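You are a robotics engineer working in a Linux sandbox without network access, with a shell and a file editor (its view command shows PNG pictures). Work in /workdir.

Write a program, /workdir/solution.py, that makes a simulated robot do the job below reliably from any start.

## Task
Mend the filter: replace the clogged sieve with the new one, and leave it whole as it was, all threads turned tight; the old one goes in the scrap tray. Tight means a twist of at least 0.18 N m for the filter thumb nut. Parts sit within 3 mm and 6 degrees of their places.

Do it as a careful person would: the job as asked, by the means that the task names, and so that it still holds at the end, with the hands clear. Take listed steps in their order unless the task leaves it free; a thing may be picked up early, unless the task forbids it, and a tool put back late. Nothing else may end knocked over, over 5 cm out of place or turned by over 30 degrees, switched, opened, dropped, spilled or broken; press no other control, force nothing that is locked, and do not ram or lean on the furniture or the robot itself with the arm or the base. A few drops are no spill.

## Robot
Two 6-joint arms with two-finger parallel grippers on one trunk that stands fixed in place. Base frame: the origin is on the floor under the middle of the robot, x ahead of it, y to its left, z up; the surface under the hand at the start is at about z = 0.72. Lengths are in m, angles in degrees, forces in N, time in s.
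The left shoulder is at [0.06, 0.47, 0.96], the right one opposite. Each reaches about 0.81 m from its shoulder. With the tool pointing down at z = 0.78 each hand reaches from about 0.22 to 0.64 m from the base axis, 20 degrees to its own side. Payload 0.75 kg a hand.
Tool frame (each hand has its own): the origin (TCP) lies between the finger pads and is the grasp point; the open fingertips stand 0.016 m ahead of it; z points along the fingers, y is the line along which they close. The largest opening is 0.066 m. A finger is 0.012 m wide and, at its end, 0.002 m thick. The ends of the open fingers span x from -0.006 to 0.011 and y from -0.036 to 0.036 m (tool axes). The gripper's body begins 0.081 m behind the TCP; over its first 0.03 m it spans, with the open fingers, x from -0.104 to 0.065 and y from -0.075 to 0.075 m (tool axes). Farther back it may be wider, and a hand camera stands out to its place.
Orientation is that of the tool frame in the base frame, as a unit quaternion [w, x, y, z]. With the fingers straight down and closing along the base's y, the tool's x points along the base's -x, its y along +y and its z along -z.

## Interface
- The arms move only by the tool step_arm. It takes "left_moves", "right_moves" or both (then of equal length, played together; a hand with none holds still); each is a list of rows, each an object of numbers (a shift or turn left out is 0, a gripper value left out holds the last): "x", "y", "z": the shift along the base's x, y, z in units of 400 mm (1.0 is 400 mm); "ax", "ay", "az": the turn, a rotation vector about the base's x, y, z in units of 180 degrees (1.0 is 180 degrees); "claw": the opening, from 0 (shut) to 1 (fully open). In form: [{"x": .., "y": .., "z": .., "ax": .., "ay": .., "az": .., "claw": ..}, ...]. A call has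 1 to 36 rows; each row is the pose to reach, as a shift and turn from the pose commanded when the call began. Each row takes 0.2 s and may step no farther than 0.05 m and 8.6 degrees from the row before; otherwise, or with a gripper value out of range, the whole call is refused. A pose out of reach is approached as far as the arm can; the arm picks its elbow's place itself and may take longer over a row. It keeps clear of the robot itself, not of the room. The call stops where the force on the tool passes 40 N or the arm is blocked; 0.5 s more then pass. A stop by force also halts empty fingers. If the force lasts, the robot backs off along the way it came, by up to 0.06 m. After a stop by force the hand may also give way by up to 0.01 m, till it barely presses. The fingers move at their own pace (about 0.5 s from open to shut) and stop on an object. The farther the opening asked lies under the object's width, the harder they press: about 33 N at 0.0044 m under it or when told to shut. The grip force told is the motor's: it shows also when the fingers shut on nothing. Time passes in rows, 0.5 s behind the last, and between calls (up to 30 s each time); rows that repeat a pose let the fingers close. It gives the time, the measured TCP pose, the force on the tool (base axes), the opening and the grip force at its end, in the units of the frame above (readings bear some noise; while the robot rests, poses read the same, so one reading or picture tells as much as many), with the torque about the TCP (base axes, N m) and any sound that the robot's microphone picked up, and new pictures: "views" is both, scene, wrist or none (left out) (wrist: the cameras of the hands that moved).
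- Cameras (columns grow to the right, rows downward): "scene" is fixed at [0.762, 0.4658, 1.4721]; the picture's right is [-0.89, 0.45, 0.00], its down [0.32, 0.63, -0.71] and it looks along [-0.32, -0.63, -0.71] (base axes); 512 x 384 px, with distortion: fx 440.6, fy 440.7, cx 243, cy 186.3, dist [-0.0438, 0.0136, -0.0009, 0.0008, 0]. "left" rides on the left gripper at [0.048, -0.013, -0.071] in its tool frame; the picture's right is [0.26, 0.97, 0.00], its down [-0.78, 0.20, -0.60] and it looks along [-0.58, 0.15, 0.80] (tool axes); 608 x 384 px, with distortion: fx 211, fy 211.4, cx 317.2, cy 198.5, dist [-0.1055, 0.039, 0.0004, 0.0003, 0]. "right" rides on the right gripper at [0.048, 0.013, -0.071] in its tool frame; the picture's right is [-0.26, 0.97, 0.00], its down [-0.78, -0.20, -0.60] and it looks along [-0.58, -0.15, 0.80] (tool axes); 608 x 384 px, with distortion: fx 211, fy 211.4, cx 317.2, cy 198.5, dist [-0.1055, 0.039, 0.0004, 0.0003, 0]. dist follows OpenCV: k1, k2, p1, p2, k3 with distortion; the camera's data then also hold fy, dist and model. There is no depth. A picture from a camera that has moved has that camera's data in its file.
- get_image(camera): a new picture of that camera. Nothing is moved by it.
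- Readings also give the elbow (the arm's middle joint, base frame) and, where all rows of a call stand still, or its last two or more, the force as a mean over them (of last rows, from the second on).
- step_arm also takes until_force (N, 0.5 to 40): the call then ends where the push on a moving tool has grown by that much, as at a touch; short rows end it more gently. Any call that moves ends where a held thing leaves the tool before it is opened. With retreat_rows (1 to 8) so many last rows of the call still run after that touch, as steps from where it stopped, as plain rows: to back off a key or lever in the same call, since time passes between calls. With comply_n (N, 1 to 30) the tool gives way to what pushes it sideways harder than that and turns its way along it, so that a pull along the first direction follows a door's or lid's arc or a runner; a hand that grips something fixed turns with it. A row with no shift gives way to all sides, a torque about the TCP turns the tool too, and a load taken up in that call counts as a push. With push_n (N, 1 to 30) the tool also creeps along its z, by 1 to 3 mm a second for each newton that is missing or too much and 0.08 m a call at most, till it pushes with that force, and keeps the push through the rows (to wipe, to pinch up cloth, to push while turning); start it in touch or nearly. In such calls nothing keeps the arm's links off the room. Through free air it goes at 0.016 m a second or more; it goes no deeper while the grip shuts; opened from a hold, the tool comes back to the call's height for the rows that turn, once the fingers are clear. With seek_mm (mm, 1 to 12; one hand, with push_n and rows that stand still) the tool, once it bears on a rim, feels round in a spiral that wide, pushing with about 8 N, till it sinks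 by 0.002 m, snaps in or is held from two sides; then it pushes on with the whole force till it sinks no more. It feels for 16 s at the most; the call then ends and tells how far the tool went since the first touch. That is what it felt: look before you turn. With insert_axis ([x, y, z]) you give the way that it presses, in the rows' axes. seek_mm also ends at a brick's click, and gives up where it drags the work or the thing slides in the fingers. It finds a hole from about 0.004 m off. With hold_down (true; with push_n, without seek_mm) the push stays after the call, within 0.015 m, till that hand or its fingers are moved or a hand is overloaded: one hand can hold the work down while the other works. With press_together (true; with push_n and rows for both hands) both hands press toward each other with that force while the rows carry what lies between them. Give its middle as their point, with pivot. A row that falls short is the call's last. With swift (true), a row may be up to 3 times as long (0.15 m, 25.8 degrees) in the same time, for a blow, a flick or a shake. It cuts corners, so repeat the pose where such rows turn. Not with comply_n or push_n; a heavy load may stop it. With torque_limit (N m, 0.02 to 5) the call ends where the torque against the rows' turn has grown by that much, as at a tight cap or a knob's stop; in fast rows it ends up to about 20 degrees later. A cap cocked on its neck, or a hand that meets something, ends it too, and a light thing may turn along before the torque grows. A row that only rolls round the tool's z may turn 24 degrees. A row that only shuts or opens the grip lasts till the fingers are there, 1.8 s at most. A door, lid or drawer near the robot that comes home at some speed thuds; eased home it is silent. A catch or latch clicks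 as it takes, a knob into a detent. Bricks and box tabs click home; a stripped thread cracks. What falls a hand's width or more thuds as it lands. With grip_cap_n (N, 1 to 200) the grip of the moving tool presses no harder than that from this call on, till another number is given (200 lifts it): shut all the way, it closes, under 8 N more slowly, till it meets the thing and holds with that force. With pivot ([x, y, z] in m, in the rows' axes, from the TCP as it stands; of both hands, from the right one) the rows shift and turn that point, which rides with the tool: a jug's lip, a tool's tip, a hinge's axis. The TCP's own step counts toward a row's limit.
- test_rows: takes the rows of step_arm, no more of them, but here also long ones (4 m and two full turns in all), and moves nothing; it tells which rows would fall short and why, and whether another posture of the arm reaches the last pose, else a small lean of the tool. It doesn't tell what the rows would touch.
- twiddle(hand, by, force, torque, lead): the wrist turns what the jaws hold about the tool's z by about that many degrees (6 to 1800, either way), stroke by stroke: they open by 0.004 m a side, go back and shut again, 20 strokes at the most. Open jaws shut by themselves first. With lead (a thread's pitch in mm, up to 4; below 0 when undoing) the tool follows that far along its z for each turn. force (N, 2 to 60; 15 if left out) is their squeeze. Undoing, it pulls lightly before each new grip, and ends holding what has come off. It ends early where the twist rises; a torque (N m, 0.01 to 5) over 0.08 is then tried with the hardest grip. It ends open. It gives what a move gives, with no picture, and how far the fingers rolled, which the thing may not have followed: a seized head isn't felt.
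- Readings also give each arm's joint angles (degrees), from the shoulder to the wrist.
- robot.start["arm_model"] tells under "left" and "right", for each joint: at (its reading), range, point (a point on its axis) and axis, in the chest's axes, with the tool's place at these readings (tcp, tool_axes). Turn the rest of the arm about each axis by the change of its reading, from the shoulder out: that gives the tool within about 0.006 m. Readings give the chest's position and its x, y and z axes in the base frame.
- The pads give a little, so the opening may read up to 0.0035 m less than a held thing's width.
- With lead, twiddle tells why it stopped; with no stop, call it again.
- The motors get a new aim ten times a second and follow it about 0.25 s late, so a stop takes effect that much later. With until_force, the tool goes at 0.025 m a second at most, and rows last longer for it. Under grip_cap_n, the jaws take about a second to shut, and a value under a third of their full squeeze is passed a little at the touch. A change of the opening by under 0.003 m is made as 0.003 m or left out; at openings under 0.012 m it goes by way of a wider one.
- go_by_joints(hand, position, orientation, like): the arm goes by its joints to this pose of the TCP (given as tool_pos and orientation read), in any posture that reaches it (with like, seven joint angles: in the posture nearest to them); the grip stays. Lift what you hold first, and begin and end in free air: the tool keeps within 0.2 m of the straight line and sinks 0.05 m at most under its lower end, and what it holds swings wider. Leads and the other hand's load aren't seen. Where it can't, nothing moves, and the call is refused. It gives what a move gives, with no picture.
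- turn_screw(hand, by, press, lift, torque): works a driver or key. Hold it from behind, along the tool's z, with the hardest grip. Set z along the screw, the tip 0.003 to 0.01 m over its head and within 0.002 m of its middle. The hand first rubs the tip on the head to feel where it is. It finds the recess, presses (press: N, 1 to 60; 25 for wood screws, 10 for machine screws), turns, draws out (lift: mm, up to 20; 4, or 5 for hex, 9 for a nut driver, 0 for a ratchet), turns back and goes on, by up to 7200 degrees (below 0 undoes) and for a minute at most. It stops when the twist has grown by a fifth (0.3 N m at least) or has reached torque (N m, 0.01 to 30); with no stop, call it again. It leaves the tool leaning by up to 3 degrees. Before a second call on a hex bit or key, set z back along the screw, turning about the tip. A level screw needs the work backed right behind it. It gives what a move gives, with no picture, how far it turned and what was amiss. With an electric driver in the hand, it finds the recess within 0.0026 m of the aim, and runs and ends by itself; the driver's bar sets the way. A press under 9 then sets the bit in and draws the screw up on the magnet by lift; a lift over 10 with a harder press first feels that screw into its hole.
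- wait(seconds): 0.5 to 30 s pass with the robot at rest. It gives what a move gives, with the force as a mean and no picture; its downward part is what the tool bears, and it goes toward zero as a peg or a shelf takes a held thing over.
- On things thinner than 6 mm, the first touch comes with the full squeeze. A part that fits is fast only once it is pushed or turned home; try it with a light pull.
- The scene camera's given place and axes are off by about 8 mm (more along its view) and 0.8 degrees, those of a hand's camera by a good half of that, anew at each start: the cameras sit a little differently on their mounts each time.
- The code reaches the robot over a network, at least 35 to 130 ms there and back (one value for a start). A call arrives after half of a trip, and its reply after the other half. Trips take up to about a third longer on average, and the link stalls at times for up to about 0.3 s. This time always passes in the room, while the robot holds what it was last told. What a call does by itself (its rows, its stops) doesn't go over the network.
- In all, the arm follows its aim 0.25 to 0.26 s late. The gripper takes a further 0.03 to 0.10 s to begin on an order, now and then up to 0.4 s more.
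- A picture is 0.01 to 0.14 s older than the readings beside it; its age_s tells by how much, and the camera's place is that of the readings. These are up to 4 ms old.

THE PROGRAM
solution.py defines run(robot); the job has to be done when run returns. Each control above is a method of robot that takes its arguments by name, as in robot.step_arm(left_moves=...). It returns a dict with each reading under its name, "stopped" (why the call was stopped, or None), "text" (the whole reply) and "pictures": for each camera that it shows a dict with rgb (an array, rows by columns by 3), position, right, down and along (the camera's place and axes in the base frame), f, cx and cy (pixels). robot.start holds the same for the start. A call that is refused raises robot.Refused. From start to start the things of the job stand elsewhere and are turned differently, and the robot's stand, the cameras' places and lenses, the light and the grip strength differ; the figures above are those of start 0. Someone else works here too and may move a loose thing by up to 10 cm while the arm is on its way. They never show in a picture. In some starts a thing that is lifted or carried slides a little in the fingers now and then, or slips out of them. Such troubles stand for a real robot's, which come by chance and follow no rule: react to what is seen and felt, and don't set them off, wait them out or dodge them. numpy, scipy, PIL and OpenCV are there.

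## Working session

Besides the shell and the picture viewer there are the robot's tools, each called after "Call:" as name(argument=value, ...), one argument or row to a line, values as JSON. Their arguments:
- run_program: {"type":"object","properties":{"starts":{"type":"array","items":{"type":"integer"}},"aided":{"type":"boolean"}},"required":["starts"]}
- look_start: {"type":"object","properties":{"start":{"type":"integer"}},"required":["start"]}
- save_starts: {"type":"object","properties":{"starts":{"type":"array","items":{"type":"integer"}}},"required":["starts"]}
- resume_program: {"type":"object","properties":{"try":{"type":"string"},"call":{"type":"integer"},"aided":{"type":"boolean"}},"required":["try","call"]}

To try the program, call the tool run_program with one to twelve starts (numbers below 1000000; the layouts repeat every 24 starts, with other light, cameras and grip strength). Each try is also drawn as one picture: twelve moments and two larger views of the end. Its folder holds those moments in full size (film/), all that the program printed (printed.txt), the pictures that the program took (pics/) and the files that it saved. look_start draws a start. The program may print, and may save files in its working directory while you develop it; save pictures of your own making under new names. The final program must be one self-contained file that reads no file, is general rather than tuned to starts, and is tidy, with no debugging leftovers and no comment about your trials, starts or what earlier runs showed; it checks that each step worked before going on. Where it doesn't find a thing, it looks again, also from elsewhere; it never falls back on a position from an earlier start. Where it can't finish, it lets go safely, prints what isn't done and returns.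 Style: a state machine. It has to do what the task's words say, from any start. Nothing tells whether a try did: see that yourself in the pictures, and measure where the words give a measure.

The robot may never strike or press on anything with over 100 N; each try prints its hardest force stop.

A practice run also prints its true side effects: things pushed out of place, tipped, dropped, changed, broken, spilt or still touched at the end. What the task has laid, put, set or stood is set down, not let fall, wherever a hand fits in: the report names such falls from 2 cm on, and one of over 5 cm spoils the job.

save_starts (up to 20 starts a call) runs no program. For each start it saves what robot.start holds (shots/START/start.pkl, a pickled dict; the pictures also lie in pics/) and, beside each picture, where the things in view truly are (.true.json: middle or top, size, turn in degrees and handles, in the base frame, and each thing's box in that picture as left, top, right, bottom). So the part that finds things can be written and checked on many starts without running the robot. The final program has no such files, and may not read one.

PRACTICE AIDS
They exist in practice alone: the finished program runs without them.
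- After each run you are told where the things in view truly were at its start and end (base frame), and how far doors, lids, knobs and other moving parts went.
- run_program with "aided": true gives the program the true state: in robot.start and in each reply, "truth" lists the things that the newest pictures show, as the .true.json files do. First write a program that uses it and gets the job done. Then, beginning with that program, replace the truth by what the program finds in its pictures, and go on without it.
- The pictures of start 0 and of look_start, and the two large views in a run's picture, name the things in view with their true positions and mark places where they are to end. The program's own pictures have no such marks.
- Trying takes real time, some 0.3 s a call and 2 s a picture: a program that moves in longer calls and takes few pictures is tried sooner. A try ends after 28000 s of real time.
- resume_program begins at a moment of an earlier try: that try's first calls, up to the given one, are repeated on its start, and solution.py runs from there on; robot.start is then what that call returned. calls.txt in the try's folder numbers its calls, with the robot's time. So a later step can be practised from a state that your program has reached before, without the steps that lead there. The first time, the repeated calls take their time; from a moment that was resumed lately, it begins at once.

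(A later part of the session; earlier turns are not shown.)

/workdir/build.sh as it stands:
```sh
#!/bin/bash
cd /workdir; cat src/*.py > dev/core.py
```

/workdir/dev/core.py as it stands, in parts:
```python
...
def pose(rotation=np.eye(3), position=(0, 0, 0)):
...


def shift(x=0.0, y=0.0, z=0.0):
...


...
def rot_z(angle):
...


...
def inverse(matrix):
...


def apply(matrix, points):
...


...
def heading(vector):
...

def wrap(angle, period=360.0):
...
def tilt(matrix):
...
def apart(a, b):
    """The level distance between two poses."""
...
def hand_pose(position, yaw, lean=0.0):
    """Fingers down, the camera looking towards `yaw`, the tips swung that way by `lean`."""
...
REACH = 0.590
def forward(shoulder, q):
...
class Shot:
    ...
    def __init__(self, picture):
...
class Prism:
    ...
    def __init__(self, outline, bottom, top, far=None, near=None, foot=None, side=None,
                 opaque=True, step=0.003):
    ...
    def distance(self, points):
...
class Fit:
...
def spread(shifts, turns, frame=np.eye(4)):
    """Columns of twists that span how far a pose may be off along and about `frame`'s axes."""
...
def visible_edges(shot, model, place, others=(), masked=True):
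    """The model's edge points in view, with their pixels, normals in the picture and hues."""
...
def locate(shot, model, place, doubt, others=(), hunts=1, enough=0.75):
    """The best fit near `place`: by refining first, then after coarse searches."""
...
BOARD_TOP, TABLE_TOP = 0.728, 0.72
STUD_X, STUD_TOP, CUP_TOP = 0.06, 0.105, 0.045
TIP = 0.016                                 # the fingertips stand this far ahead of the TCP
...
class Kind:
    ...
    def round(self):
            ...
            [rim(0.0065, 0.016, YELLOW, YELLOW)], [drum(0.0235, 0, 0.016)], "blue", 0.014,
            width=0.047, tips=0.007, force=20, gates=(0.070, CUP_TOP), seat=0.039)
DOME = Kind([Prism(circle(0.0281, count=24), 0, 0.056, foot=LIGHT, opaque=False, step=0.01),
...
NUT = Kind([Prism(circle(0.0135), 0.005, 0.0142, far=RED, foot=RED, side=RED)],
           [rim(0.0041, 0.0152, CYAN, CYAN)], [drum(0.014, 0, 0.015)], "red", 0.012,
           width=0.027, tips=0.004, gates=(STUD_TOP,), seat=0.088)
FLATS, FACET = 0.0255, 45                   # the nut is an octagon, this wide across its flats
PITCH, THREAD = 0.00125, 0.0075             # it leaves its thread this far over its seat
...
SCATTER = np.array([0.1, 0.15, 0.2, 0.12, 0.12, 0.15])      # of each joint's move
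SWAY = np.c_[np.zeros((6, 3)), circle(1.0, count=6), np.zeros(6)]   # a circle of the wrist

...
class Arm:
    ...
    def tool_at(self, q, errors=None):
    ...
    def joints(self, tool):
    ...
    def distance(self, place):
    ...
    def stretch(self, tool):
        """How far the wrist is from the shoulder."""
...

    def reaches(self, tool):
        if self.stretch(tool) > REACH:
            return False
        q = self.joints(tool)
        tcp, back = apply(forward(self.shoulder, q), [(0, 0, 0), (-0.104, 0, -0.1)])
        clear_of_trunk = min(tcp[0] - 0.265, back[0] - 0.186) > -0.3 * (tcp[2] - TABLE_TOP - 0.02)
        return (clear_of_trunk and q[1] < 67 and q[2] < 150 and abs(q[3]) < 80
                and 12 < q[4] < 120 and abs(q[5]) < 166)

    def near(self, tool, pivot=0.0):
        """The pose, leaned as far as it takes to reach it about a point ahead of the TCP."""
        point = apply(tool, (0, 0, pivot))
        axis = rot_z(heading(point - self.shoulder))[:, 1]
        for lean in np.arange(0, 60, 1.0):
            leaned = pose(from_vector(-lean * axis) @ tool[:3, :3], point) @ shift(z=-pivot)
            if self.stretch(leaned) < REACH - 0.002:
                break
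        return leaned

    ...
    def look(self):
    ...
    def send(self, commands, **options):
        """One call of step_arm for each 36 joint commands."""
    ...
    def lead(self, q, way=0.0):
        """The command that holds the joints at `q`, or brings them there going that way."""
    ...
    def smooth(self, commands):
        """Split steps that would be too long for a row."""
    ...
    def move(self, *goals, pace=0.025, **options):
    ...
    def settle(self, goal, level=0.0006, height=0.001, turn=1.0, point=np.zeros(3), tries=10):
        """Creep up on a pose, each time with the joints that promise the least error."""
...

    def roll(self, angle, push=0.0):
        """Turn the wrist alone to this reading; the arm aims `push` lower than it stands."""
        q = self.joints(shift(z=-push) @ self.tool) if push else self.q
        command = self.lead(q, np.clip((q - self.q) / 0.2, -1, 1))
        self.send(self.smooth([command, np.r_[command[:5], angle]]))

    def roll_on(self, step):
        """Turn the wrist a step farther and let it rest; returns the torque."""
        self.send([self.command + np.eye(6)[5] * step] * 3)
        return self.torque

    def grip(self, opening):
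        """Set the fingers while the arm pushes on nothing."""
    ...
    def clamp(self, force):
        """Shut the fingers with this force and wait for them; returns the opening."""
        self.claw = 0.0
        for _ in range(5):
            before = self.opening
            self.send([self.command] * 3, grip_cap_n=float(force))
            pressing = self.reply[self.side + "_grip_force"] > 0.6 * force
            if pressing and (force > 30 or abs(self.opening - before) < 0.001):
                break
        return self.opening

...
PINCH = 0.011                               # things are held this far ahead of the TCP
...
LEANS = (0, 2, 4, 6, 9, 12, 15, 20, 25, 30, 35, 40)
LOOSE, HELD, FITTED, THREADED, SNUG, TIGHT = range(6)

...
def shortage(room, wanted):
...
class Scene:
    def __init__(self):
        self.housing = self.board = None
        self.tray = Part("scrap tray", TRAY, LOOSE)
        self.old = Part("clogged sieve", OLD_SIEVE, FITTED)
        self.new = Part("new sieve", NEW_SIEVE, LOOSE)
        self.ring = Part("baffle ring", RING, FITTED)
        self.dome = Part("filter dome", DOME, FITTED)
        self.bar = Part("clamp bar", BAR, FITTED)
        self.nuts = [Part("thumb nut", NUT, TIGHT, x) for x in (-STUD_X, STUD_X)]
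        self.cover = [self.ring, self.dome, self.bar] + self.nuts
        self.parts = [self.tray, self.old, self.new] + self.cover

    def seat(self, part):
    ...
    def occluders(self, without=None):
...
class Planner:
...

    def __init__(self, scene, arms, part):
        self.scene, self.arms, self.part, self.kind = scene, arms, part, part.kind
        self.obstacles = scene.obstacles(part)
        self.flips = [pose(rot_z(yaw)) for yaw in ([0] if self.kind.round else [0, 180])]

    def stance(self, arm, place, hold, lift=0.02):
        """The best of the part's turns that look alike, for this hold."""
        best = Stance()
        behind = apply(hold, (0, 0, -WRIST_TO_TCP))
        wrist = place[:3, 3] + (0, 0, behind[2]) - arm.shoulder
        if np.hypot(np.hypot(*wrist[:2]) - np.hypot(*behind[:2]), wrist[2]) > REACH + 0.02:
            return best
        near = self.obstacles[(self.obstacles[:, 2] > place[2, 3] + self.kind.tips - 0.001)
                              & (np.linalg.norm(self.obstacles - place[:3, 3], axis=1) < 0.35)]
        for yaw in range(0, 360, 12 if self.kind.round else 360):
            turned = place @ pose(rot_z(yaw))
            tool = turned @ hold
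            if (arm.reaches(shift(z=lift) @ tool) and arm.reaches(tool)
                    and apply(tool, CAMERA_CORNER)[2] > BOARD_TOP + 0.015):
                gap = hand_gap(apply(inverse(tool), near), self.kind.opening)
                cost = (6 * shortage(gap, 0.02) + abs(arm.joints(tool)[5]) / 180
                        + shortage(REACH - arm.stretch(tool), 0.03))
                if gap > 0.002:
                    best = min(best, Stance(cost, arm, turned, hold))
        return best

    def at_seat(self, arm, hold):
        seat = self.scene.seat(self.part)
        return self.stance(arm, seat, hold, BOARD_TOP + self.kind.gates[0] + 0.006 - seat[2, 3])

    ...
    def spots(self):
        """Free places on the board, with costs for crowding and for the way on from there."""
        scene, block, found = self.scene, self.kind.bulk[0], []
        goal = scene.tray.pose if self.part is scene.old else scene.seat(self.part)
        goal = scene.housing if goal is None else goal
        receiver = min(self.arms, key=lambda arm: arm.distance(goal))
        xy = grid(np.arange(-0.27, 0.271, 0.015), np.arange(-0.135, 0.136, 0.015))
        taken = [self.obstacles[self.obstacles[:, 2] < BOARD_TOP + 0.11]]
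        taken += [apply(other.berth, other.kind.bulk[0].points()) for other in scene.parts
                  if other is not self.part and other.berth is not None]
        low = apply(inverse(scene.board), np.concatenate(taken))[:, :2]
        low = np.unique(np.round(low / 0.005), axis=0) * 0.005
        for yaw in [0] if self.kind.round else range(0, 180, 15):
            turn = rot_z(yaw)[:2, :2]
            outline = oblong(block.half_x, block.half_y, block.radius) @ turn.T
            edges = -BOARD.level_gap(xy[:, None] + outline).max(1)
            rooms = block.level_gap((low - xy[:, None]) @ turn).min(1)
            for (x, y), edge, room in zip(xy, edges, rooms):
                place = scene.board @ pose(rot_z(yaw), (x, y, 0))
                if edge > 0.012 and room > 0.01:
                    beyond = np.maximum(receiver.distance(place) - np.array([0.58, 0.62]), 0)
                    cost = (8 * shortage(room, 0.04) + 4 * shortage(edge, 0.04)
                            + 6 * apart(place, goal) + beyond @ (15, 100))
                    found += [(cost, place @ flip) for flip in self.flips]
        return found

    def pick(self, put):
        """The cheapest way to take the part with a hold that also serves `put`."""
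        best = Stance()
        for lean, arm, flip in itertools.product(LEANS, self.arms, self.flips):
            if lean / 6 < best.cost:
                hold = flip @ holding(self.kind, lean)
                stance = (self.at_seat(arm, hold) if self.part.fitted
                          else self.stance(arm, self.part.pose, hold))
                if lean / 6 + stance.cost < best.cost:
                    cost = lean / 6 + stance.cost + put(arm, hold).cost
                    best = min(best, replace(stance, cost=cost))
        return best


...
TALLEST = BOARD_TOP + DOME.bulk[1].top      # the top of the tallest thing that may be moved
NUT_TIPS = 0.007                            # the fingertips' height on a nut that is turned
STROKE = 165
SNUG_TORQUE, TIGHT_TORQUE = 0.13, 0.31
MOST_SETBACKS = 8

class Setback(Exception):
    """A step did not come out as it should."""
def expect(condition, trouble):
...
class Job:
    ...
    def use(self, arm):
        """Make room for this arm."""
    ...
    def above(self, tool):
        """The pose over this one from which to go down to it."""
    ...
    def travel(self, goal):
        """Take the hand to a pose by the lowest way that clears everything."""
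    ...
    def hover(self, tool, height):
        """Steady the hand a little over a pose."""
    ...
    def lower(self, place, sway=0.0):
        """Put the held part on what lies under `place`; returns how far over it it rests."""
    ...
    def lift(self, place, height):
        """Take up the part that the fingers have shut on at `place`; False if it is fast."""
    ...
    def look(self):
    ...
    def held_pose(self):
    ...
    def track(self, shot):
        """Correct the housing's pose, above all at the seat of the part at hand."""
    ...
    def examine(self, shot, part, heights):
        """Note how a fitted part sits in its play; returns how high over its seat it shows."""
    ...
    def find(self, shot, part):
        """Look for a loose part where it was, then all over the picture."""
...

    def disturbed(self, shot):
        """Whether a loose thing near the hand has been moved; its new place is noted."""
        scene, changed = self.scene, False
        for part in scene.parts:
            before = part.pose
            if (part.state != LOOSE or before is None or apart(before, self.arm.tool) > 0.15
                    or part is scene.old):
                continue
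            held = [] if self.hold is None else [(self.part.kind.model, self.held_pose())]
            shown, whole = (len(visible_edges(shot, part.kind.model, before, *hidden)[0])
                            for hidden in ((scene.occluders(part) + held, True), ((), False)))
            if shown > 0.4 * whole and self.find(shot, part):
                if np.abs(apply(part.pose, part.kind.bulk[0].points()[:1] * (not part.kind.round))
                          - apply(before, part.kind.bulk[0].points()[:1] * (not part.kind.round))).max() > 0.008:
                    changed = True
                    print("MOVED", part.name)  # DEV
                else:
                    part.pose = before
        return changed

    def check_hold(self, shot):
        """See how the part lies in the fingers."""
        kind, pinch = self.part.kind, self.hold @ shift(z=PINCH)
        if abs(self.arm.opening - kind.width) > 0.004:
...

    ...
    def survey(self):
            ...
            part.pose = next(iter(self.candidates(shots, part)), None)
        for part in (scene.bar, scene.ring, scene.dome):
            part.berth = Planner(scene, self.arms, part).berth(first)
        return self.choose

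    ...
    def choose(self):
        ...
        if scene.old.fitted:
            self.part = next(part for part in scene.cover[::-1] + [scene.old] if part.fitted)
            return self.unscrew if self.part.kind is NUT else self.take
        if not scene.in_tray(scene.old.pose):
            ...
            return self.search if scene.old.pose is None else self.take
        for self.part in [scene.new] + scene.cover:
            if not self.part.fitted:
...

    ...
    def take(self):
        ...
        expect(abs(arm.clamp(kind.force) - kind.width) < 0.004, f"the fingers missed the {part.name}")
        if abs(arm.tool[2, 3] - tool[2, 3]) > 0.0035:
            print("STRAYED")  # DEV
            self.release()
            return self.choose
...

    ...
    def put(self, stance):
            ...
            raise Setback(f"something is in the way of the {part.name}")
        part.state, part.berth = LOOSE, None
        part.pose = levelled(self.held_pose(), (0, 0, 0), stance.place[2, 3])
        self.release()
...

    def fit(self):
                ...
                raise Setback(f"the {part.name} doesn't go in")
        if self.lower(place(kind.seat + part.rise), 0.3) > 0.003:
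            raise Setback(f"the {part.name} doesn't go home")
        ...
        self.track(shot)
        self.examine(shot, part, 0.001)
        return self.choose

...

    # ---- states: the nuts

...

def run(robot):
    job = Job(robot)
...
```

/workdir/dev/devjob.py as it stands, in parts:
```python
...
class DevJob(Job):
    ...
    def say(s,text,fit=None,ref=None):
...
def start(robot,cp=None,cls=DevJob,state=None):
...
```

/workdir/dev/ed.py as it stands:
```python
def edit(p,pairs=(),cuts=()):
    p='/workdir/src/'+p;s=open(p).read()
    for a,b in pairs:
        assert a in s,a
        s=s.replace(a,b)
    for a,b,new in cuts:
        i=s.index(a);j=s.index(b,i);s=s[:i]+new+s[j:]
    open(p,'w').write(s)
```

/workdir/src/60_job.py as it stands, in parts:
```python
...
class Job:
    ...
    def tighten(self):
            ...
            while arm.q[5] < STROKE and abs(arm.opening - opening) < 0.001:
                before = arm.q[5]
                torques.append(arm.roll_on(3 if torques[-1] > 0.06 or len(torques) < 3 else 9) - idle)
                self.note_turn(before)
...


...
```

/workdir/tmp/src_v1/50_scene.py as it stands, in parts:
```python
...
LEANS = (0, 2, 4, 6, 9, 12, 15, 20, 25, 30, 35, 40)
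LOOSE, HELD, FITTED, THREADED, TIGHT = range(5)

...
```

```bash
cd /workdir; python - <<'E'
import sys;sys.path.insert(0,'dev')
from ed import *
edit('40_arm.py',[
('''SWAY = np.c_''','''STAND_FRONT, STAND_TOP = 0.224, 0.85                        # the hand is kept out of this room
HAND_POINTS = [(0, -0.045, -0.04), (0, 0.045, -0.04), (0.04, 0, -0.09), (-0.08, 0, -0.09)]
SWAY = np.c_'''),
('''            pressing = self.reply[self.side + "_grip_force"] > 0.6 * force''','''            pressing = self.reply[self.side + "_grip_force"] > min(0.6 * force, 20)'''),
],[('    def reaches(self','    def near(','''    def reaches(self, tool, margin):
        if self.stretch(tool) > REACH + 0.003 - margin:
            return False
        q, spare = self.joints(tool), 500 * margin
        x, _, z = apply(forward(self.shoulder, q), HAND_POINTS).T
        return (np.maximum(x - STAND_FRONT, z - STAND_TOP).min() > margin - 0.004
                and q[1] < 69 - spare and q[2] < 152 - spare and abs(q[3]) < 82 - spare
                and 10 + spare < q[4] < 122 - spare and abs(q[5]) < 169 - spare)

'''),
('    def roll(self','    def roll_on(','''    def roll(self, angle, aim=None):
        """Turn the wrist to this reading while the arm rests where it is, or aims at a pose."""
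        command = self.lead(self.q if aim is None else np.r_[self.joints(aim)[:5], self.q[5]])
        self.send(self.smooth([command, np.r_[command[:5], angle]]))

''')])
edit('30_parts.py',[('width=0.047, tips=0.007','width=0.047, tips=0.009')])
edit('50_scene.py',[('THREADED, SNUG, TIGHT = range(6)','THREADED, TIGHT = range(5)'),
('''        self.cover = [self.ring, self.dome, self.bar] + self.nuts
        self.parts = [self.tray, self.old, self.new] + self.cover
''','''        self.parts = [self.tray, self.old, self.new, self.ring, self.dome, self.bar] + self.nuts
'''),
('''    def __init__(self, scene, arms, part):
        self.scene, self.arms, self.part, self.kind = scene, arms, part, part.kind
''','''    def __init__(self, scene, arms, part):
        self.scene, self.arms, self.part, self.kind = scene, arms, part, part.kind
        self.margin = 0.0 if part.state == HELD else 0.005
'''),
('def stance(self, arm, place, hold, lift=0.02):','def stance(self, arm, place, hold, lift=0.02, step=12):'),
('range(0, 360, 12 if self.kind.round else 360)','range(0, 360, step if self.kind.round else 360)'),
('''            if (arm.reaches(shift(z=lift) @ tool) and arm.reaches(tool)
''','''            if (arm.reaches(shift(z=lift) @ tool, self.margin) and arm.reaches(tool, self.margin)
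'''),
('if gap > 0.002:','if gap > 0.001 + self.margin / 4:'),
('''    def at_seat(self''','''    def as_it_stands(self, arm, hold):
        part = self.part
        if part.fitted:
            return self.at_seat(arm, hold)
        if self.kind is NUT:
            return self.stance(arm, pose(rot_z(part.flats), part.pose[:3, 3]), hold, step=FACET)
        return self.stance(arm, part.pose, hold)

    def at_seat(self'''),
('''                stance = (self.at_seat(arm, hold) if self.part.fitted
                          else self.stance(arm, self.part.pose, hold))
''','''                stance = self.as_it_stands(arm, hold)
'''),
('''                            + 6 * apart(place, goal) + beyond @ (15, 100))''','''                            + 6 * apart(place, goal) + beyond @ (15, 100)
                            + 3 * shortage(place[0, 3] - STAND_FRONT, 0.12))'''),
])
edit('60_job.py',[
('''NUT_TIPS = 0.007                            # the fingertips' height on a nut that is turned
STROKE = 165
SNUG_TORQUE, TIGHT_TORQUE = 0.13, 0.31
''','''NUT_TIPS = 0.0065                           # the fingertips' height on a nut that is turned
NUT_OPENING = 0.040
STROKE_START, STROKE_END = 146, 150         # the wrist's roll, on either side of its middle
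LIGHT_GRIP, HARD_GRIP = 8, 60
TIGHT_TORQUE, LEAST_TORQUE = 0.30, 0.24     # aimed at; accepted where the fingers can't do more
'''),
('''        for part in (scene.bar, scene.ring, scene.dome):
''','''        scene.nuts.sort(key=lambda nut: min(arm.distance(scene.seat(nut)) for arm in self.arms))
        for nut in scene.nuts:
            nut.flats = heading(scene.housing[:3, 0]) + FACET / 2
        for part in (scene.bar, scene.ring, scene.dome):
'''),
('''            self.part = next(part for part in scene.cover[::-1] + [scene.old] if part.fitted)
''','''            stack = scene.nuts + [scene.bar, scene.dome, scene.ring, scene.old]
            self.part = next(part for part in stack if part.fitted)
'''),
('for self.part in [scene.new] + scene.cover:','for self.part in [scene.new, scene.ring, scene.dome, scene.bar] + scene.nuts:'),
('''        if abs(arm.tool[2, 3] - tool[2, 3]) > 0.0035:
            print("STRAYED")  # DEV
''','''        on_corners = kind is NUT and arm.opening > FLATS + 0.0007
        if on_corners or abs(arm.tool[2, 3] - tool[2, 3]) > 0.0035:
            print("STRAYED", on_corners)  # DEV
            part.flats += on_corners * FACET / 3
'''),
('''        part.state, part.berth = LOOSE, None
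''','''        part.state, part.berth, part.flats = LOOSE, None, heading(arm.tool[:3, 1])
'''),
('''        if self.lower(place(kind.seat + part.rise), 0.3) > 0.003:''','''        if self.lower(place(kind.seat + part.rise), 0.3) > 0.0035:'''),
('''        self.examine(shot, part, 0.001)
        return self.choose''','''        over = self.examine(shot, part, 0.001)
        print("SITS", part.name, over and round(over * 1e3, 1))  # DEV
        return self.choose'''),
],[('    def disturbed(self','    def check_hold(','''    def disturbed(self, shot):
        """Whether a loose thing near the hand has been moved; its new place is noted."""
        scene, changed = self.scene, False
        held = [] if self.hold is None else [(self.part.kind.model, self.held_pose())]
        for part in scene.parts:
            before, kind = part.pose, part.kind
            if (part.state != LOOSE or before is None or apart(before, self.arm.tool) > 0.15
                    or part is scene.old):
                continue
            shown = visible_edges(shot, kind.model, before, scene.occluders(part) + held)[0]
            whole = visible_edges(shot, kind.model, before, masked=False)[0]
            if len(shown) > 0.4 * len(whole) and self.find(shot, part):
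                turn = wrap(heading((inverse(before) @ part.pose)[:3, 0]), 180)
                if apart(part.pose, before) > 0.008 or (not kind.round and abs(turn) > 8):
                    changed = True
                    print("MOVED", part.name)  # DEV
                else:
                    part.pose = before
        return changed

'''),
('    # ---- states: the nuts','def run(robot)','''    # ---- the nuts

    def nut_pose(self, roll):
        """The pose in which the fingers hold the nut with the wrist at this roll."""
        arm = self.arm
        point = apply(self.scene.seat(self.part), (0, 0, NUT_TIPS + TIP - PINCH))
        tool = arm.near(hand_pose(point, heading(point - arm.shoulder)) @ shift(z=-PINCH), PINCH)
        return arm.tool_at(np.r_[arm.joints(tool)[:5], roll])

    def on_flats(self, way):
        """The roll from which a long stroke that way begins with the fingers on flats."""
        roll = -way * STROKE_START
        return roll + wrap(heading(self.nut_pose(roll)[:3, 1]) - self.part.flats, FACET)

    def excess(self):
        """How much wider the fingers stand than they would on the nut's flats."""
        slope = abs(self.arm.tool[2, 1])
        return self.arm.opening - FLATS * np.sqrt(1 - slope ** 2) - 0.0075 * slope

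    def sight_nut(self):
        """See where the nut is, and with it the housing, and whether it is as high as reckoned."""
        scene, nut, shot, top = self.scene, self.part, self.look(), (0, 0, NUT.bulk[0].top)
        self.track(shot)
        nut.slack = 0.0, 0.0
        fit = locate(shot, NUT.model + NUT.holes, scene.seat(nut),
                     spread([0.004, 0.004, 0.003], [0.5, 0.5, 0.6], shift(*top)), hunts=3)
        self.say("nut %.1f" % (nut.rise * 1e3), fit, scene.seat(nut))  # DEV
        expect(fit.quality > 0.55 and fit.count > 30, "the nut doesn't show on its stud")
        x, y, z = apply(fit.pose, top) - apply(scene.seat(nut), top)
        scene.housing = shift(x, y) @ scene.housing
        nut.rise += z - np.clip(z, -0.0008, 0.002)

    def go_to_nut(self, way):
        seat = self.scene.seat(self.part)
        arm = self.use(min(self.arms, key=lambda arm: arm.distance(seat)))
        arm.claw = NUT_OPENING
        self.travel(self.above(self.nut_pose(self.on_flats(way))))
        self.sight_nut()
        self.hover(self.nut_pose(self.on_flats(way)), 0.016)
        arm.move(shift(z=0.004) @ self.nut_pose(self.on_flats(way)), pace=0.008)

    def wind_back(self, way):
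        """Open the fingers and roll back to a stroke's start, high enough to clear the bar."""
        arm, roll = self.arm, self.on_flats(way)
        if arm.claw < NUT_OPENING:
            arm.grip(NUT_OPENING)
        bar_top = BOARD_TOP + NUT.seat
        for _ in range(3):
            clear = apply(arm.tool, (0, 0, TIP))[2] - 0.025 * np.sin(np.radians(tilt(arm.tool)))
            if clear > bar_top + 0.005:
                break
            arm.move(shift(z=bar_top + 0.008 - clear) @ arm.tool)
        arm.roll(roll)

    def grasp_nut(self, way, force):
        """Take the nut by two flats: held by its corners it would snap round and jolt the filter.
        For a hard twist it has to lie on the middle of the pads, which is beside the TCP."""
        arm, nut = self.arm, self.part
        probe, last, tries = 1, FACET, 6
        for attempt in range(1, tries + 1):
            self.wind_back(way)
            self.sight_nut()
            goal = self.nut_pose(arm.q[5]) @ shift(x=-0.0015 * (force == HARD_GRIP))
            error = arm.settle(goal, 0.0007, 0.0018, 1.5, point=np.array([0, 0, PINCH]))
            if error > 2.5 and attempt < tries:
                continue
            expect(abs(arm.clamp(LIGHT_GRIP) - NUT.width) < 0.004, "the fingers missed the nut")
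            x, _, z = (inverse(goal) @ arm.tool)[:3, 3]
            askew = np.interp(self.excess(), (0.0002, 0.001, 0.0016, 0.002), (0, 6, 12, 19))
            self.say("grasped %.1f askew %.0f" % (error, askew), Fit(arm.tool, 0, 0, 0), goal)  # DEV
            if abs(z) > 0.004 or (force == HARD_GRIP and x > 0.0015):
                continue
            if askew < 5 or attempt > 4:
                break
            probe, last = probe if askew < last else -probe, askew
            nut.flats += probe * askew
        if force != LIGHT_GRIP:
            arm.clamp(force)

    def turn_nut(self, roll, step=53, press=0.0):
        """Roll the wrist to this reading in steps, keeping the hand level with the nut or
        pressing on it. Returns False if the nut stalls, which pries the fingers apart."""
        arm, tool, aim = self.arm, self.arm.tool, -2 * press
        count = int(np.ceil(abs(roll - arm.q[5]) / step))
        for angle in np.linspace(arm.q[5], roll, count + 1)[1:]:
            before, excess = arm.q[5], self.excess()
            arm.roll(angle, shift(z=aim) @ tool)
            self.note_turn(before)
            too_high = arm.tool[2, 3] - self.nut_pose(angle)[2, 3] + press
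            aim = np.clip(aim - 0.6 * too_high, -0.01, 0.006)
            self.say("step %.0f high %.1f aim %.1f exc %.1f rise %.2f" % (angle, too_high * 1e3, aim * 1e3, self.excess() * 1e3, self.part.rise * 1e3))  # DEV
            if self.excess() - excess > 0.0008:
                return False
        self.say("rolled", Fit(arm.tool, 0, 0, 0), self.nut_pose(roll))  # DEV
        return True

    def note_turn(self, before):
        arm, nut = self.arm, self.part
        nut.rise = min(nut.rise - PITCH * (arm.q[5] - before) / 360, THREAD + PITCH)
        nut.flats = heading(arm.tool[:3, 1])

    def leave_nut(self):
        self.arm.grip(NUT_OPENING)
        self.arm.move(self.arm.near(shift(z=0.03) @ self.arm.tool), pace=0.01)

    # ---- states: turning the nuts

    def unscrew(self):
        nut = self.part
        self.go_to_nut(-1)
        for _ in range(16):
            if nut.state == TIGHT:
                self.grasp_nut(-1, HARD_GRIP)
                if self.turn_nut(self.arm.q[5] - 2 * FACET, 10):
                    nut.state = THREADED
                continue
            self.grasp_nut(-1, LIGHT_GRIP)
            self.turn_nut(-STROKE_END)
            if nut.rise > THREAD + 0.0003:
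                nut.rise = THREAD
                self.arm.clamp(NUT.force)
                place = self.scene.seat(nut)
                if self.lift(place, BOARD_TOP + STUD_TOP + 0.008 - place[2, 3]):
                    self.check_hold(self.look())
                    self.onward = self.set_down
                    return self.onward
        raise Setback("the nut doesn't come off")

    def screw_on(self):
        """Run a nut down. The bar rocks on the dome, so the first nut stops just over its seat;
        the second goes on till it stalls."""
        nut, near_seat = self.part, 0.0022
        second = all(other.state >= THREADED for other in self.scene.nuts if other is not nut)
        lowest = -0.0015 if second else 0.0004
        self.go_to_nut(1)
        for _ in range(16):
            self.grasp_nut(1, LIGHT_GRIP)
            roll = min(STROKE_END, self.arm.q[5] + max(nut.rise - lowest, 0) / PITCH * 360)
            if second and nut.rise < near_seat + PITCH:
                stalled = not self.turn_nut(roll, 12)
            else:
                self.turn_nut(roll, press=0.003 if nut.rise > THREAD - 0.0007 else 0.0)
                stalled = False
            if nut.rise < (near_seat if stalled else lowest + 0.0002):
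                nut.state = THREADED
                self.leave_nut()
                return self.choose
        raise Setback("the nut doesn't run down")

    def tighten(self):
        """Turn a nut by small steps till the torque, less the wrist's own friction, is enough."""
        nut = self.part
        self.go_to_nut(1)
        arm = self.arm
        self.wind_back(1)
        arm.roll(arm.q[5] + 5)
        idle = np.mean([arm.roll_on(4) for _ in range(6)])
        self.say("idle %.2f" % idle)  # DEV
        for _ in range(4):
            self.grasp_nut(1, HARD_GRIP)
            arm.roll(arm.q[5])
            torques, least, pried = [0.0], self.excess(), 0.0
            while arm.q[5] < STROKE_END and pried < 0.0012 and self.excess() > -0.0018:
                before, step = arm.q[5], 3 if torques[-1] > 0.06 or len(torques) < 3 else 9
                torques.append(arm.roll_on(step) - idle)
                self.note_turn(before)
                least = min(least, self.excess())
                pried = self.excess() - least
                self.say("torque %.2f roll %.0f rise %.2f" % (torques[-1], arm.q[5], nut.rise * 1e3))  # DEV
                wanted = LEAST_TORQUE if pried > 0.0007 else TIGHT_TORQUE
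                if np.mean(torques[-2:]) > wanted or torques[-1] > wanted + 0.07:
                    nut.state = TIGHT
                    self.leave_nut()
                    return self.choose
        raise Setback("the nut doesn't come tight")


''')])
E
./build.sh; grep -n "cover\|SNUG\|STROKE\b" dev/core.py; grep -n "reaches(" dev/core.py | cut -c1-120
cat > solution.py <<'E'
import sys;sys.path.insert(0,'/workdir/dev')
from devjob import *
def run(robot): start(robot)
E
python -c "import solution"; ls dev
```

```text
263:    def covers(self, eye, points, grow=0.0):
316:                    free &= ~other.covers(eye, points + 0.0005 * out)
332:                free &= ~solid.covers(apply(into, eye), apply(into, points), 0.001)
1238:                state = self.recover if self.setbacks < MOST_SETBACKS else None
1539:    def recover(self):
745:    def reaches(self, tool, margin):
1115:            if (arm.reaches(shift(z=lift) @ tool, self.margin) and arm.reaches(tool, self.margin)
__pycache__
a1.py
a2.py
a3.py
a4.py
a5.py
a6.py
arm0.py
cmds.py
core.py
devjob.py
dq.py
drag.py
ed.py
exp.py
harness.py
ikfit.py
kin.py
kin0.py
lg.py
lg.sh
plan.py
plot.py
rg.sh
rv.py
show.sh
sysid.py
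tq.sh
tune.py
vfit.py
vis.py
```

```bash
cd /workdir; python - <<'E'
import sys;sys.path.insert(0,'dev')
from ed import *
edit('60_job.py',[('''        count = int(np.ceil(abs(roll - arm.q[5]) / step))
''','''        count, excesses = int(np.ceil(abs(roll - arm.q[5]) / step)), [self.excess()]
'''),('''            before, excess = arm.q[5], self.excess()
''','''            before = arm.q[5]
'''),('''            if self.excess() - excess > 0.0008:
                return False
''','''            excesses.append(self.excess())
            if excesses[-1] - min(excesses[-3:]) > 0.0009:
                return False
''')])
E
./build.sh; python -c "import solution"
```

```text
(no output)
```

Call:
run_program(
  starts=[0,5,7,14,1,13,19,21],
  aided=true,
)

```text
start 0: the program did not end by itself; ended at 37136 s after 23939 calls; force stops 0; side effects: none; picture: runs/045_start0/film.png
truly, at the start (base frame, m): filter housing middle [0.492, -0.121, 0.78], turned -122.0 degrees; new sieve middle [0.633, 0.131, 0.755], turned -134.0 degrees; baffle ring middle [0.483, -0.115, 0.775], turned -122.0 degrees; filter dome middle [0.483, -0.115, 0.782], turned -122.0 degrees; clamp bar middle [0.483, -0.115, 0.81], turned -122.0 degrees; filter thumb nut middle [0.515, -0.064, 0.823], turned -122.0 degrees; filter thumb nut middle [0.451, -0.166, 0.823], turned -122.0 degrees; scrap tray top [0.33, -0.209, 0.732], turned -134.0 degrees; filter service board middle [0.465, -0.041, 0.724], turned -134.0 degrees; scrap tray middle [0.33, -0.209, 0.74], turned -134.0 degrees; sliding glass door middle [0.542, -0.712, 1.112], slid to 1.15 (shut 0.0, open 1.15)
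truly, at the end (base frame, m): filter housing middle [0.493, -0.12, 0.78], turned -122.0 degrees; new sieve middle [0.485, -0.114, 0.771], turned -139.0 degrees; baffle ring middle [0.485, -0.114, 0.775], turned -122.0 degrees; filter dome middle [0.549, -0.02, 0.766], turned 139.0 degrees; clamp bar middle [0.386, -0.02, 0.734], turned -135.0 degrees; filter thumb nut middle [0.438, -0.253, 0.735], turned -58.0 degrees; filter thumb nut middle [0.396, -0.298, 0.735], turned -162.0 degrees; clogged sieve middle [0.329, -0.216, 0.759], turned -121.0 degrees; scrap tray top [0.331, -0.209, 0.732], turned -134.0 degrees; sliding glass door middle [0.542, -0.712, 1.112], slid to 1.15 (shut 0.0, open 1.15); scrap tray middle [0.331, -0.209, 0.74], turned -134.0 degrees; caddy leaflet middle [0.243, -0.78, 0.853], turned -135.0 degrees
truly, parts that move: sliding glass door slides from 0 (shut) to 1150 (open) mm: 1150 at the start, 1150 to 1150 on the way, 1150 at the end

start 5: the program ran to its end; ended at 1510 s after 1157 calls; force stops 0; side effects: none; picture: runs/045_start5/film.png
truly, at the start (base frame, m): filter housing middle [0.4, -0.067, 0.78], turned -127.0 degrees; new sieve middle [0.634, 0.075, 0.755], turned -136.0 degrees; baffle ring middle [0.392, -0.061, 0.775], turned -127.0 degrees; filter dome middle [0.392, -0.061, 0.782], turned -127.0 degrees; clamp bar middle [0.392, -0.061, 0.81], turned -127.0 degrees; filter thumb nut middle [0.428, -0.013, 0.823], turned -127.0 degrees; filter thumb nut middle [0.355, -0.108, 0.823], turned -127.0 degrees; scrap tray top [0.323, -0.257, 0.732], turned -136.0 degrees; filter service board middle [0.462, -0.093, 0.724], turned -136.0 degrees; filter leaflet middle [0.642, -0.373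, 0.853], turned -134.0 degrees; scrap tray middle [0.323, -0.257, 0.74], turned -136.0 degrees
truly, at the end (base frame, m): filter housing middle [0.4, -0.067, 0.78], turned -127.0 degrees; new sieve middle [0.391, -0.06, 0.771], turned -145.0 degrees; baffle ring middle [0.391, -0.06, 0.775], turned -128.0 degrees; filter dome middle [0.391, -0.06, 0.782], turned -114.0 degrees; clamp bar middle [0.391, -0.06, 0.81], turned -127.0 degrees; filter thumb nut middle [0.427, -0.013, 0.823], turned -28.0 degrees; filter thumb nut middle [0.355, -0.109, 0.824], turned -118.0 degrees; clogged sieve middle [0.321, -0.257, 0.759], turned -134.0 degrees; scrap tray top [0.323, -0.257, 0.732], turned -136.0 degrees; scrap tray middle [0.323, -0.257, 0.74], turned -136.0 degrees; sliding glass door middle [0.542, -0.783, 1.112], slid to 1.15 (shut 0.0, open 1.15); filter leaflet middle [0.642, -0.373, 0.853], turned -134.0 degrees
truly, parts that move: sliding glass door slides from 0 (shut) to 1150 (open) mm: 1150 at the start, 1150 to 1150 on the way, 1150 at the end
SITS new sieve 0.2
SITS baffle ring 0.3
SITS filter dome 0.3
SITS clamp bar 0.6
SITS thumb nut 0.8
SITS thumb nut 0.3
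== 1156 t1503 finish thumb nut +0.06 [23s]

start 7: the program ran to its end; ended at 1518 s after 1269 calls; force stops 0; side effects: none; picture: runs/045_start7/film.png
truly, at the start (base frame, m): filter housing middle [0.551, 0.116, 0.78], turned -103.0 degrees; new sieve middle [0.467, 0.393, 0.755], turned -90.0 degrees; baffle ring middle [0.54, 0.119, 0.775], turned -103.0 degrees; filter dome middle [0.54, 0.119, 0.782], turned -103.0 degrees; clamp bar middle [0.54, 0.119, 0.81], turned -103.0 degrees; filter thumb nut middle [0.554, 0.177, 0.823], turned -103.0 degrees; filter thumb nut middle [0.527, 0.06, 0.823], turned -103.0 degrees; scrap tray top [0.488, -0.062, 0.732], turned -90.0 degrees; scrap tray middle [0.488, -0.062, 0.74], turned -90.0 degrees; filter service board middle [0.468, 0.153, 0.724], turned -90.0 degrees; filter leaflet middle [0.76, 0.115, 0.853], turned -90.0 degrees
truly, at the end (base frame, m): filter housing middle [0.53, 0.119, 0.78], turned -109.0 degrees; baffle ring middle [0.52, 0.122, 0.775], turned -128.0 degrees; filter dome middle [0.52, 0.123, 0.782], turned -99.0 degrees; clamp bar middle [0.52, 0.123, 0.81], turned -109.0 degrees; filter thumb nut middle [0.539, 0.18, 0.824], turned -132.0 degrees; filter thumb nut middle [0.5, 0.066, 0.823], turned 114.0 degrees; clogged sieve middle [0.464, -0.031, 0.759], turned -124.0 degrees; scrap tray top [0.488, -0.062, 0.732], turned -90.0 degrees
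SITS new sieve 0.2
SITS baffle ring 0.9
SITS filter dome 0.7
SITS clamp bar 1.7
SITS thumb nut 0.8
SITS thumb nut 1.1
== 1268 t1514 finish thumb nut -0.06 [33s]

start 14: the program ran to its end; ended at 1502 s after 1196 calls; force stops 0; side effects: none; picture: runs/045_start14/film.png
truly, at the start (base frame, m): filter housing middle [0.484, -0.093, 0.78], turned -126.0 degrees; new sieve middle [0.654, 0.126, 0.755], turned -132.0 degrees; baffle ring middle [0.476, -0.087, 0.775], turned -126.0 degrees; filter dome middle [0.476, -0.087, 0.782], turned -126.0 degrees; clamp bar middle [0.476, -0.087, 0.81], turned -126.0 degrees; filter thumb nut middle [0.511, -0.038, 0.823], turned -126.0 degrees; filter thumb nut middle [0.441, -0.136, 0.823], turned -126.0 degrees; scrap tray top [0.363, -0.224, 0.732], turned -132.0 degrees; scrap tray middle [0.363, -0.224, 0.74], turned -132.0 degrees; filter service board middle [0.493, -0.052, 0.724], turned -132.0 degrees; filter leaflet middle [0.782, -0.211, 0.853], turned -141.0 degrees
truly, at the end (base frame, m): filter housing middle [0.483, -0.094, 0.78], turned -125.0 degrees; new sieve middle [0.474, -0.087, 0.771], turned -159.0 degrees; baffle ring middle [0.474, -0.087, 0.775], turned -126.0 degrees; filter dome middle [0.473, -0.087, 0.782], turned -124.0 degrees; clamp bar middle [0.473, -0.087, 0.81], turned -125.0 degrees; filter thumb nut middle [0.508, -0.038, 0.823], turned -100.0 degrees; filter thumb nut middle [0.439, -0.136, 0.824], turned -133.0 degrees; clogged sieve middle [0.362, -0.226, 0.759], turned -130.0 degrees; scrap tray top [0.363, -0.224, 0.732], turned -132.0 degrees; scrap tray middle [0.363, -0.224, 0.74], turned -132.0 degrees; sliding glass door middle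 [0.577, -0.747, 1.112], slid to 1.15 (shut 0.0, open 1.15); caddy leaflet middle [0.278, -0.816, 0.853], turned -135.0 degrees
truly, parts that move: sliding glass door slides from 0 (shut) to 1150 (open) mm: 1150 at the start, 1150 to 1150 on the way, 1150 at the end
SITS new sieve 0.3
SITS baffle ring 0.4
SITS filter dome 0.8
SITS clamp bar 0.7
SITS thumb nut 0.9
SITS thumb nut 0.3
== 1195 t1498 finish thumb nut +0.06 [27s]

start 1: the program ran to its end; ended at 1546 s after 1130 calls; force stops 0; side effects: none; picture: runs/045_start1/film.png
truly, at the start (base frame, m): filter housing middle [0.441, -0.016, 0.78], turned -130.0 degrees; new sieve middle [0.684, 0.143, 0.755], turned -137.0 degrees; baffle ring middle [0.433, -0.009, 0.775], turned -130.0 degrees; filter dome middle [0.433, -0.009, 0.782], turned -130.0 degrees; clamp bar middle [0.433, -0.009, 0.81], turned -130.0 degrees; filter thumb nut middle [0.472, 0.037, 0.823], turned -130.0 degrees; filter thumb nut middle [0.394, -0.054, 0.823], turned -130.0 degrees; scrap tray top [0.58, -0.118, 0.732], turned -145.0 degrees; filter service board middle [0.509, -0.021, 0.724], turned -137.0 degrees; scrap tray middle [0.58, -0.118, 0.74], turned -145.0 degrees
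truly, at the end (base frame, m): filter housing middle [0.44, -0.012, 0.78], turned -127.0 degrees; baffle ring middle [0.432, -0.005, 0.775], turned -129.0 degrees; filter dome middle [0.431, -0.005, 0.782], turned -127.0 degrees; clamp bar middle [0.431, -0.005, 0.81], turned -127.0 degrees; filter thumb nut middle [0.467, 0.043, 0.823], turned -153.0 degrees; filter thumb nut middle [0.395, -0.053, 0.824], turned -123.0 degrees; clogged sieve middle [0.556, -0.134, 0.759], turned -145.0 degrees; scrap tray top [0.581, -0.119, 0.732], turned -145.0 degrees; sliding glass door middle [0.612, -0.712, 1.112], slid to 1.15 (shut 0.0, open 1.15); caddy leaflet middle [0.314, -0.78, 0.853], turned -135.0 degrees
truly, parts that move: sliding glass door slides from 0 (shut) to 1150 (open) mm: 1150 at the start, 1150 to 1150 on the way, 1150 at the end
SITS thumb nut 0.5
STOPPED 981 stopped in row 2 (left hand): the held thing left the tool; the commanded pose is now the measured one
Setback: stopped in row 2 (left hand): the held thing left the tool; the commanded pose is now the measured one
RECOVER thumb nut 0.0062 [0.4456 0.0297 0.843 ]
STOPPED 982 stopped (left hand): the held thing left the tool; the commanded pose is now the measured one
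STOPPED 1009 stopped in row 2 (left hand): the held thing left the tool; the commanded pose is now the measured one
Setback: stopped in row 2 (left hand): the held thing left the tool; the commanded pose is now the measured one
RECOVER thumb nut 0.0211 [0.4495 0.0256 0.8405]
== 1129 t1541 finish thumb nut +0.06 [24s]

start 13: the program ran to its end; ended at 1380 s after 1068 calls; force stops 0; side effects: none; picture: runs/045_start13/film.png
truly, at the start (base frame, m): filter housing middle [0.385, -0.124, 0.78], turned -130.0 degrees; new sieve middle [0.542, 0.103, 0.755], turned -132.0 degrees; baffle ring middle [0.377, -0.117, 0.775], turned -130.0 degrees; filter dome middle [0.377, -0.117, 0.782], turned -130.0 degrees; clamp bar middle [0.377, -0.117, 0.81], turned -130.0 degrees; filter thumb nut middle [0.415, -0.071, 0.823], turned -130.0 degrees; filter thumb nut middle [0.339, -0.164, 0.823], turned -130.0 degrees; scrap tray top [0.251, -0.247, 0.732], turned -132.0 degrees; filter service board middle [0.381, -0.074, 0.724], turned -132.0 degrees; scrap tray middle [0.251, -0.247, 0.74], turned -132.0 degrees; filter leaflet middle [0.616, -0.279, 0.853], turned -131.0 degrees
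truly, at the end (base frame, m): filter housing middle [0.384, -0.125, 0.78], turned -130.0 degrees; new sieve middle [0.375, -0.118, 0.771], turned -144.0 degrees; baffle ring middle [0.376, -0.118, 0.775], turned -132.0 degrees; filter dome middle [0.375, -0.118, 0.782], turned -117.0 degrees; clamp bar middle [0.375, -0.117, 0.81], turned -130.0 degrees; filter thumb nut middle [0.413, -0.072, 0.823], turned -128.0 degrees; filter thumb nut middle [0.337, -0.164, 0.824], turned -117.0 degrees; clogged sieve middle [0.25, -0.245, 0.759], turned -155.0 degrees; scrap tray top [0.251, -0.246, 0.732], turned -132.0 degrees; sliding glass door middle [0.471, -0.783, 1.112], slid to 1.15 (shut 0.0, open 1.15); scrap tray middle [0.251, -0.246, 0.74], turned -132.0 degrees; filter leaflet middle [0.616, -0.279, 0.853], turned -131.0 degrees
truly, parts that move: sliding glass door slides from 0 (shut) to 1150 (open) mm: 1150 at the start, 1150 to 1150 on the way, 1150 at the end
SITS new sieve 0.7
SITS baffle ring 0.1
SITS filter dome 0.7
SITS clamp bar 0.3
SITS thumb nut 1.0
SITS thumb nut 0.2
== 1067 t1374 finish thumb nut +0.06 [27s]

start 19: the program ran to its end; ended at 1576 s after 1203 calls; force stops 0; side effects: none; picture: runs/045_start19/film.png
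truly, at the start (base frame, m): filter housing middle [0.474, -0.078, 0.78], turned 178.0 degrees; new sieve middle [0.631, 0.156, 0.755], turned -131.0 degrees; baffle ring middle [0.474, -0.067, 0.775], turned 178.0 degrees; filter dome middle [0.474, -0.067, 0.782], turned 178.0 degrees; clamp bar middle [0.474, -0.067, 0.81], turned 178.0 degrees; filter thumb nut middle [0.534, -0.069, 0.823], turned 178.0 degrees; filter thumb nut middle [0.414, -0.064, 0.823], turned 178.0 degrees; scrap tray top [0.347, -0.2, 0.732], turned -131.0 degrees; scrap tray middle [0.347, -0.2, 0.74], turned -131.0 degrees; filter service board middle [0.473, -0.025, 0.724], turned -131.0 degrees; filter leaflet middle [0.758, -0.191, 0.853], turned -140.0 degrees
truly, at the end (base frame, m): filter housing middle [0.474, -0.089, 0.78], turned 174.0 degrees; new sieve middle [0.476, -0.078, 0.771], turned -177.0 degrees; baffle ring middle [0.476, -0.078, 0.775], turned 173.0 degrees; filter dome middle [0.476, -0.078, 0.782], turned 171.0 degrees; clamp bar middle [0.475, -0.077, 0.81], turned 173.0 degrees; filter thumb nut middle [0.535, -0.084, 0.823], turned 9.0 degrees; filter thumb nut middle [0.416, -0.071, 0.824], turned -93.0 degrees; clogged sieve middle [0.346, -0.2, 0.759], turned 168.0 degrees; scrap tray top [0.347, -0.2, 0.732], turned -131.0 degrees; sliding glass door middle [0.542, -0.712, 1.112], slid to 1.15 (shut 0.0, open 1.15); scrap tray middle [0.347, -0.2, 0.74], turned -131.0 degrees; caddy leaflet middle [0.243, -0.78, 0.853], turned -135.0 degrees
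truly, parts that move: sliding glass door slides from 0 (shut) to 1150 (open) mm: 1150 at the start, 1150 to 1150 on the way, 1150 at the end
SITS new sieve 0.4
SITS baffle ring -0.3
SITS filter dome 0.4
SITS clamp bar 0.7
SITS thumb nut 0.3
SITS thumb nut -0.1
== 1202 t1572 finish thumb nut +0.06 [25s]

start 21: the program ran to its end; ended at 617 s after 476 calls; force stops 0; side effects: sf dome is still touched; picture: runs/045_start21/film.png
truly, at the start (base frame, m): filter housing middle [0.518, 0.121, 0.78], turned -85.0 degrees; new sieve middle [0.464, 0.398, 0.755], turned -91.0 degrees; baffle ring middle [0.507, 0.12, 0.775], turned -85.0 degrees; filter dome middle [0.507, 0.12, 0.782], turned -85.0 degrees; clamp bar middle [0.507, 0.12, 0.81], turned -85.0 degrees; filter thumb nut middle [0.501, 0.18, 0.823], turned -85.0 degrees; filter thumb nut middle [0.512, 0.061, 0.823], turned -85.0 degrees; scrap tray top [0.474, -0.058, 0.732], turned -91.0 degrees; filter service board middle [0.459, 0.158, 0.724], turned -91.0 degrees; scrap tray middle [0.474, -0.058, 0.74], turned -91.0 degrees; filter leaflet middle [0.766, 0.149, 0.853], turned -90.0 degrees
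truly, at the end (base frame, m): filter housing middle [0.516, 0.121, 0.78], turned -85.0 degrees; new sieve middle [0.464, 0.397, 0.755], turned -91.0 degrees; baffle ring middle [0.505, 0.12, 0.775], turned -85.0 degrees; filter dome middle [0.446, 0.271, 0.766], turned -64.0 degrees; clamp bar middle [0.379, 0.123, 0.734], turned -91.0 degrees; filter thumb nut middle [0.356, 0.258, 0.735], turned -101.0 degrees; filter thumb nut middle [0.358, -0.011, 0.735], turned -60.0 degrees; clogged sieve middle [0.505, 0.12, 0.771], turned -85.0 degrees; scrap tray top [0.474, -0.058, 0.732], turned -91.0 degrees; filter service board middle [0.459, 0.157, 0.724], turned -91.0 degrees; filter leaflet middle [0.766, 0.149, 0.853], turned -90.0 degrees; scrap tray middle [0.474, -0.058, 0.74], turned -91.0 degrees
RECOVER filter dome 0.0202 [0.4525 0.2754 0.8133]
Setback: something is in the way of the filter dome
RECOVER filter dome 0.0202 [0.453  0.2755 0.8133]
Setback: something is in the way of the filter dome
RECOVER filter dome 0.0202 [0.4523 0.2759 0.8133]
Setback: something is in the way of the filter dome
RECOVER filter dome 0.0202 [0.4531 0.2759 0.8133]
Setback: something is in the way of the filter dome
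== 468 t609 set_down filter dome +0.00 [19s]
```

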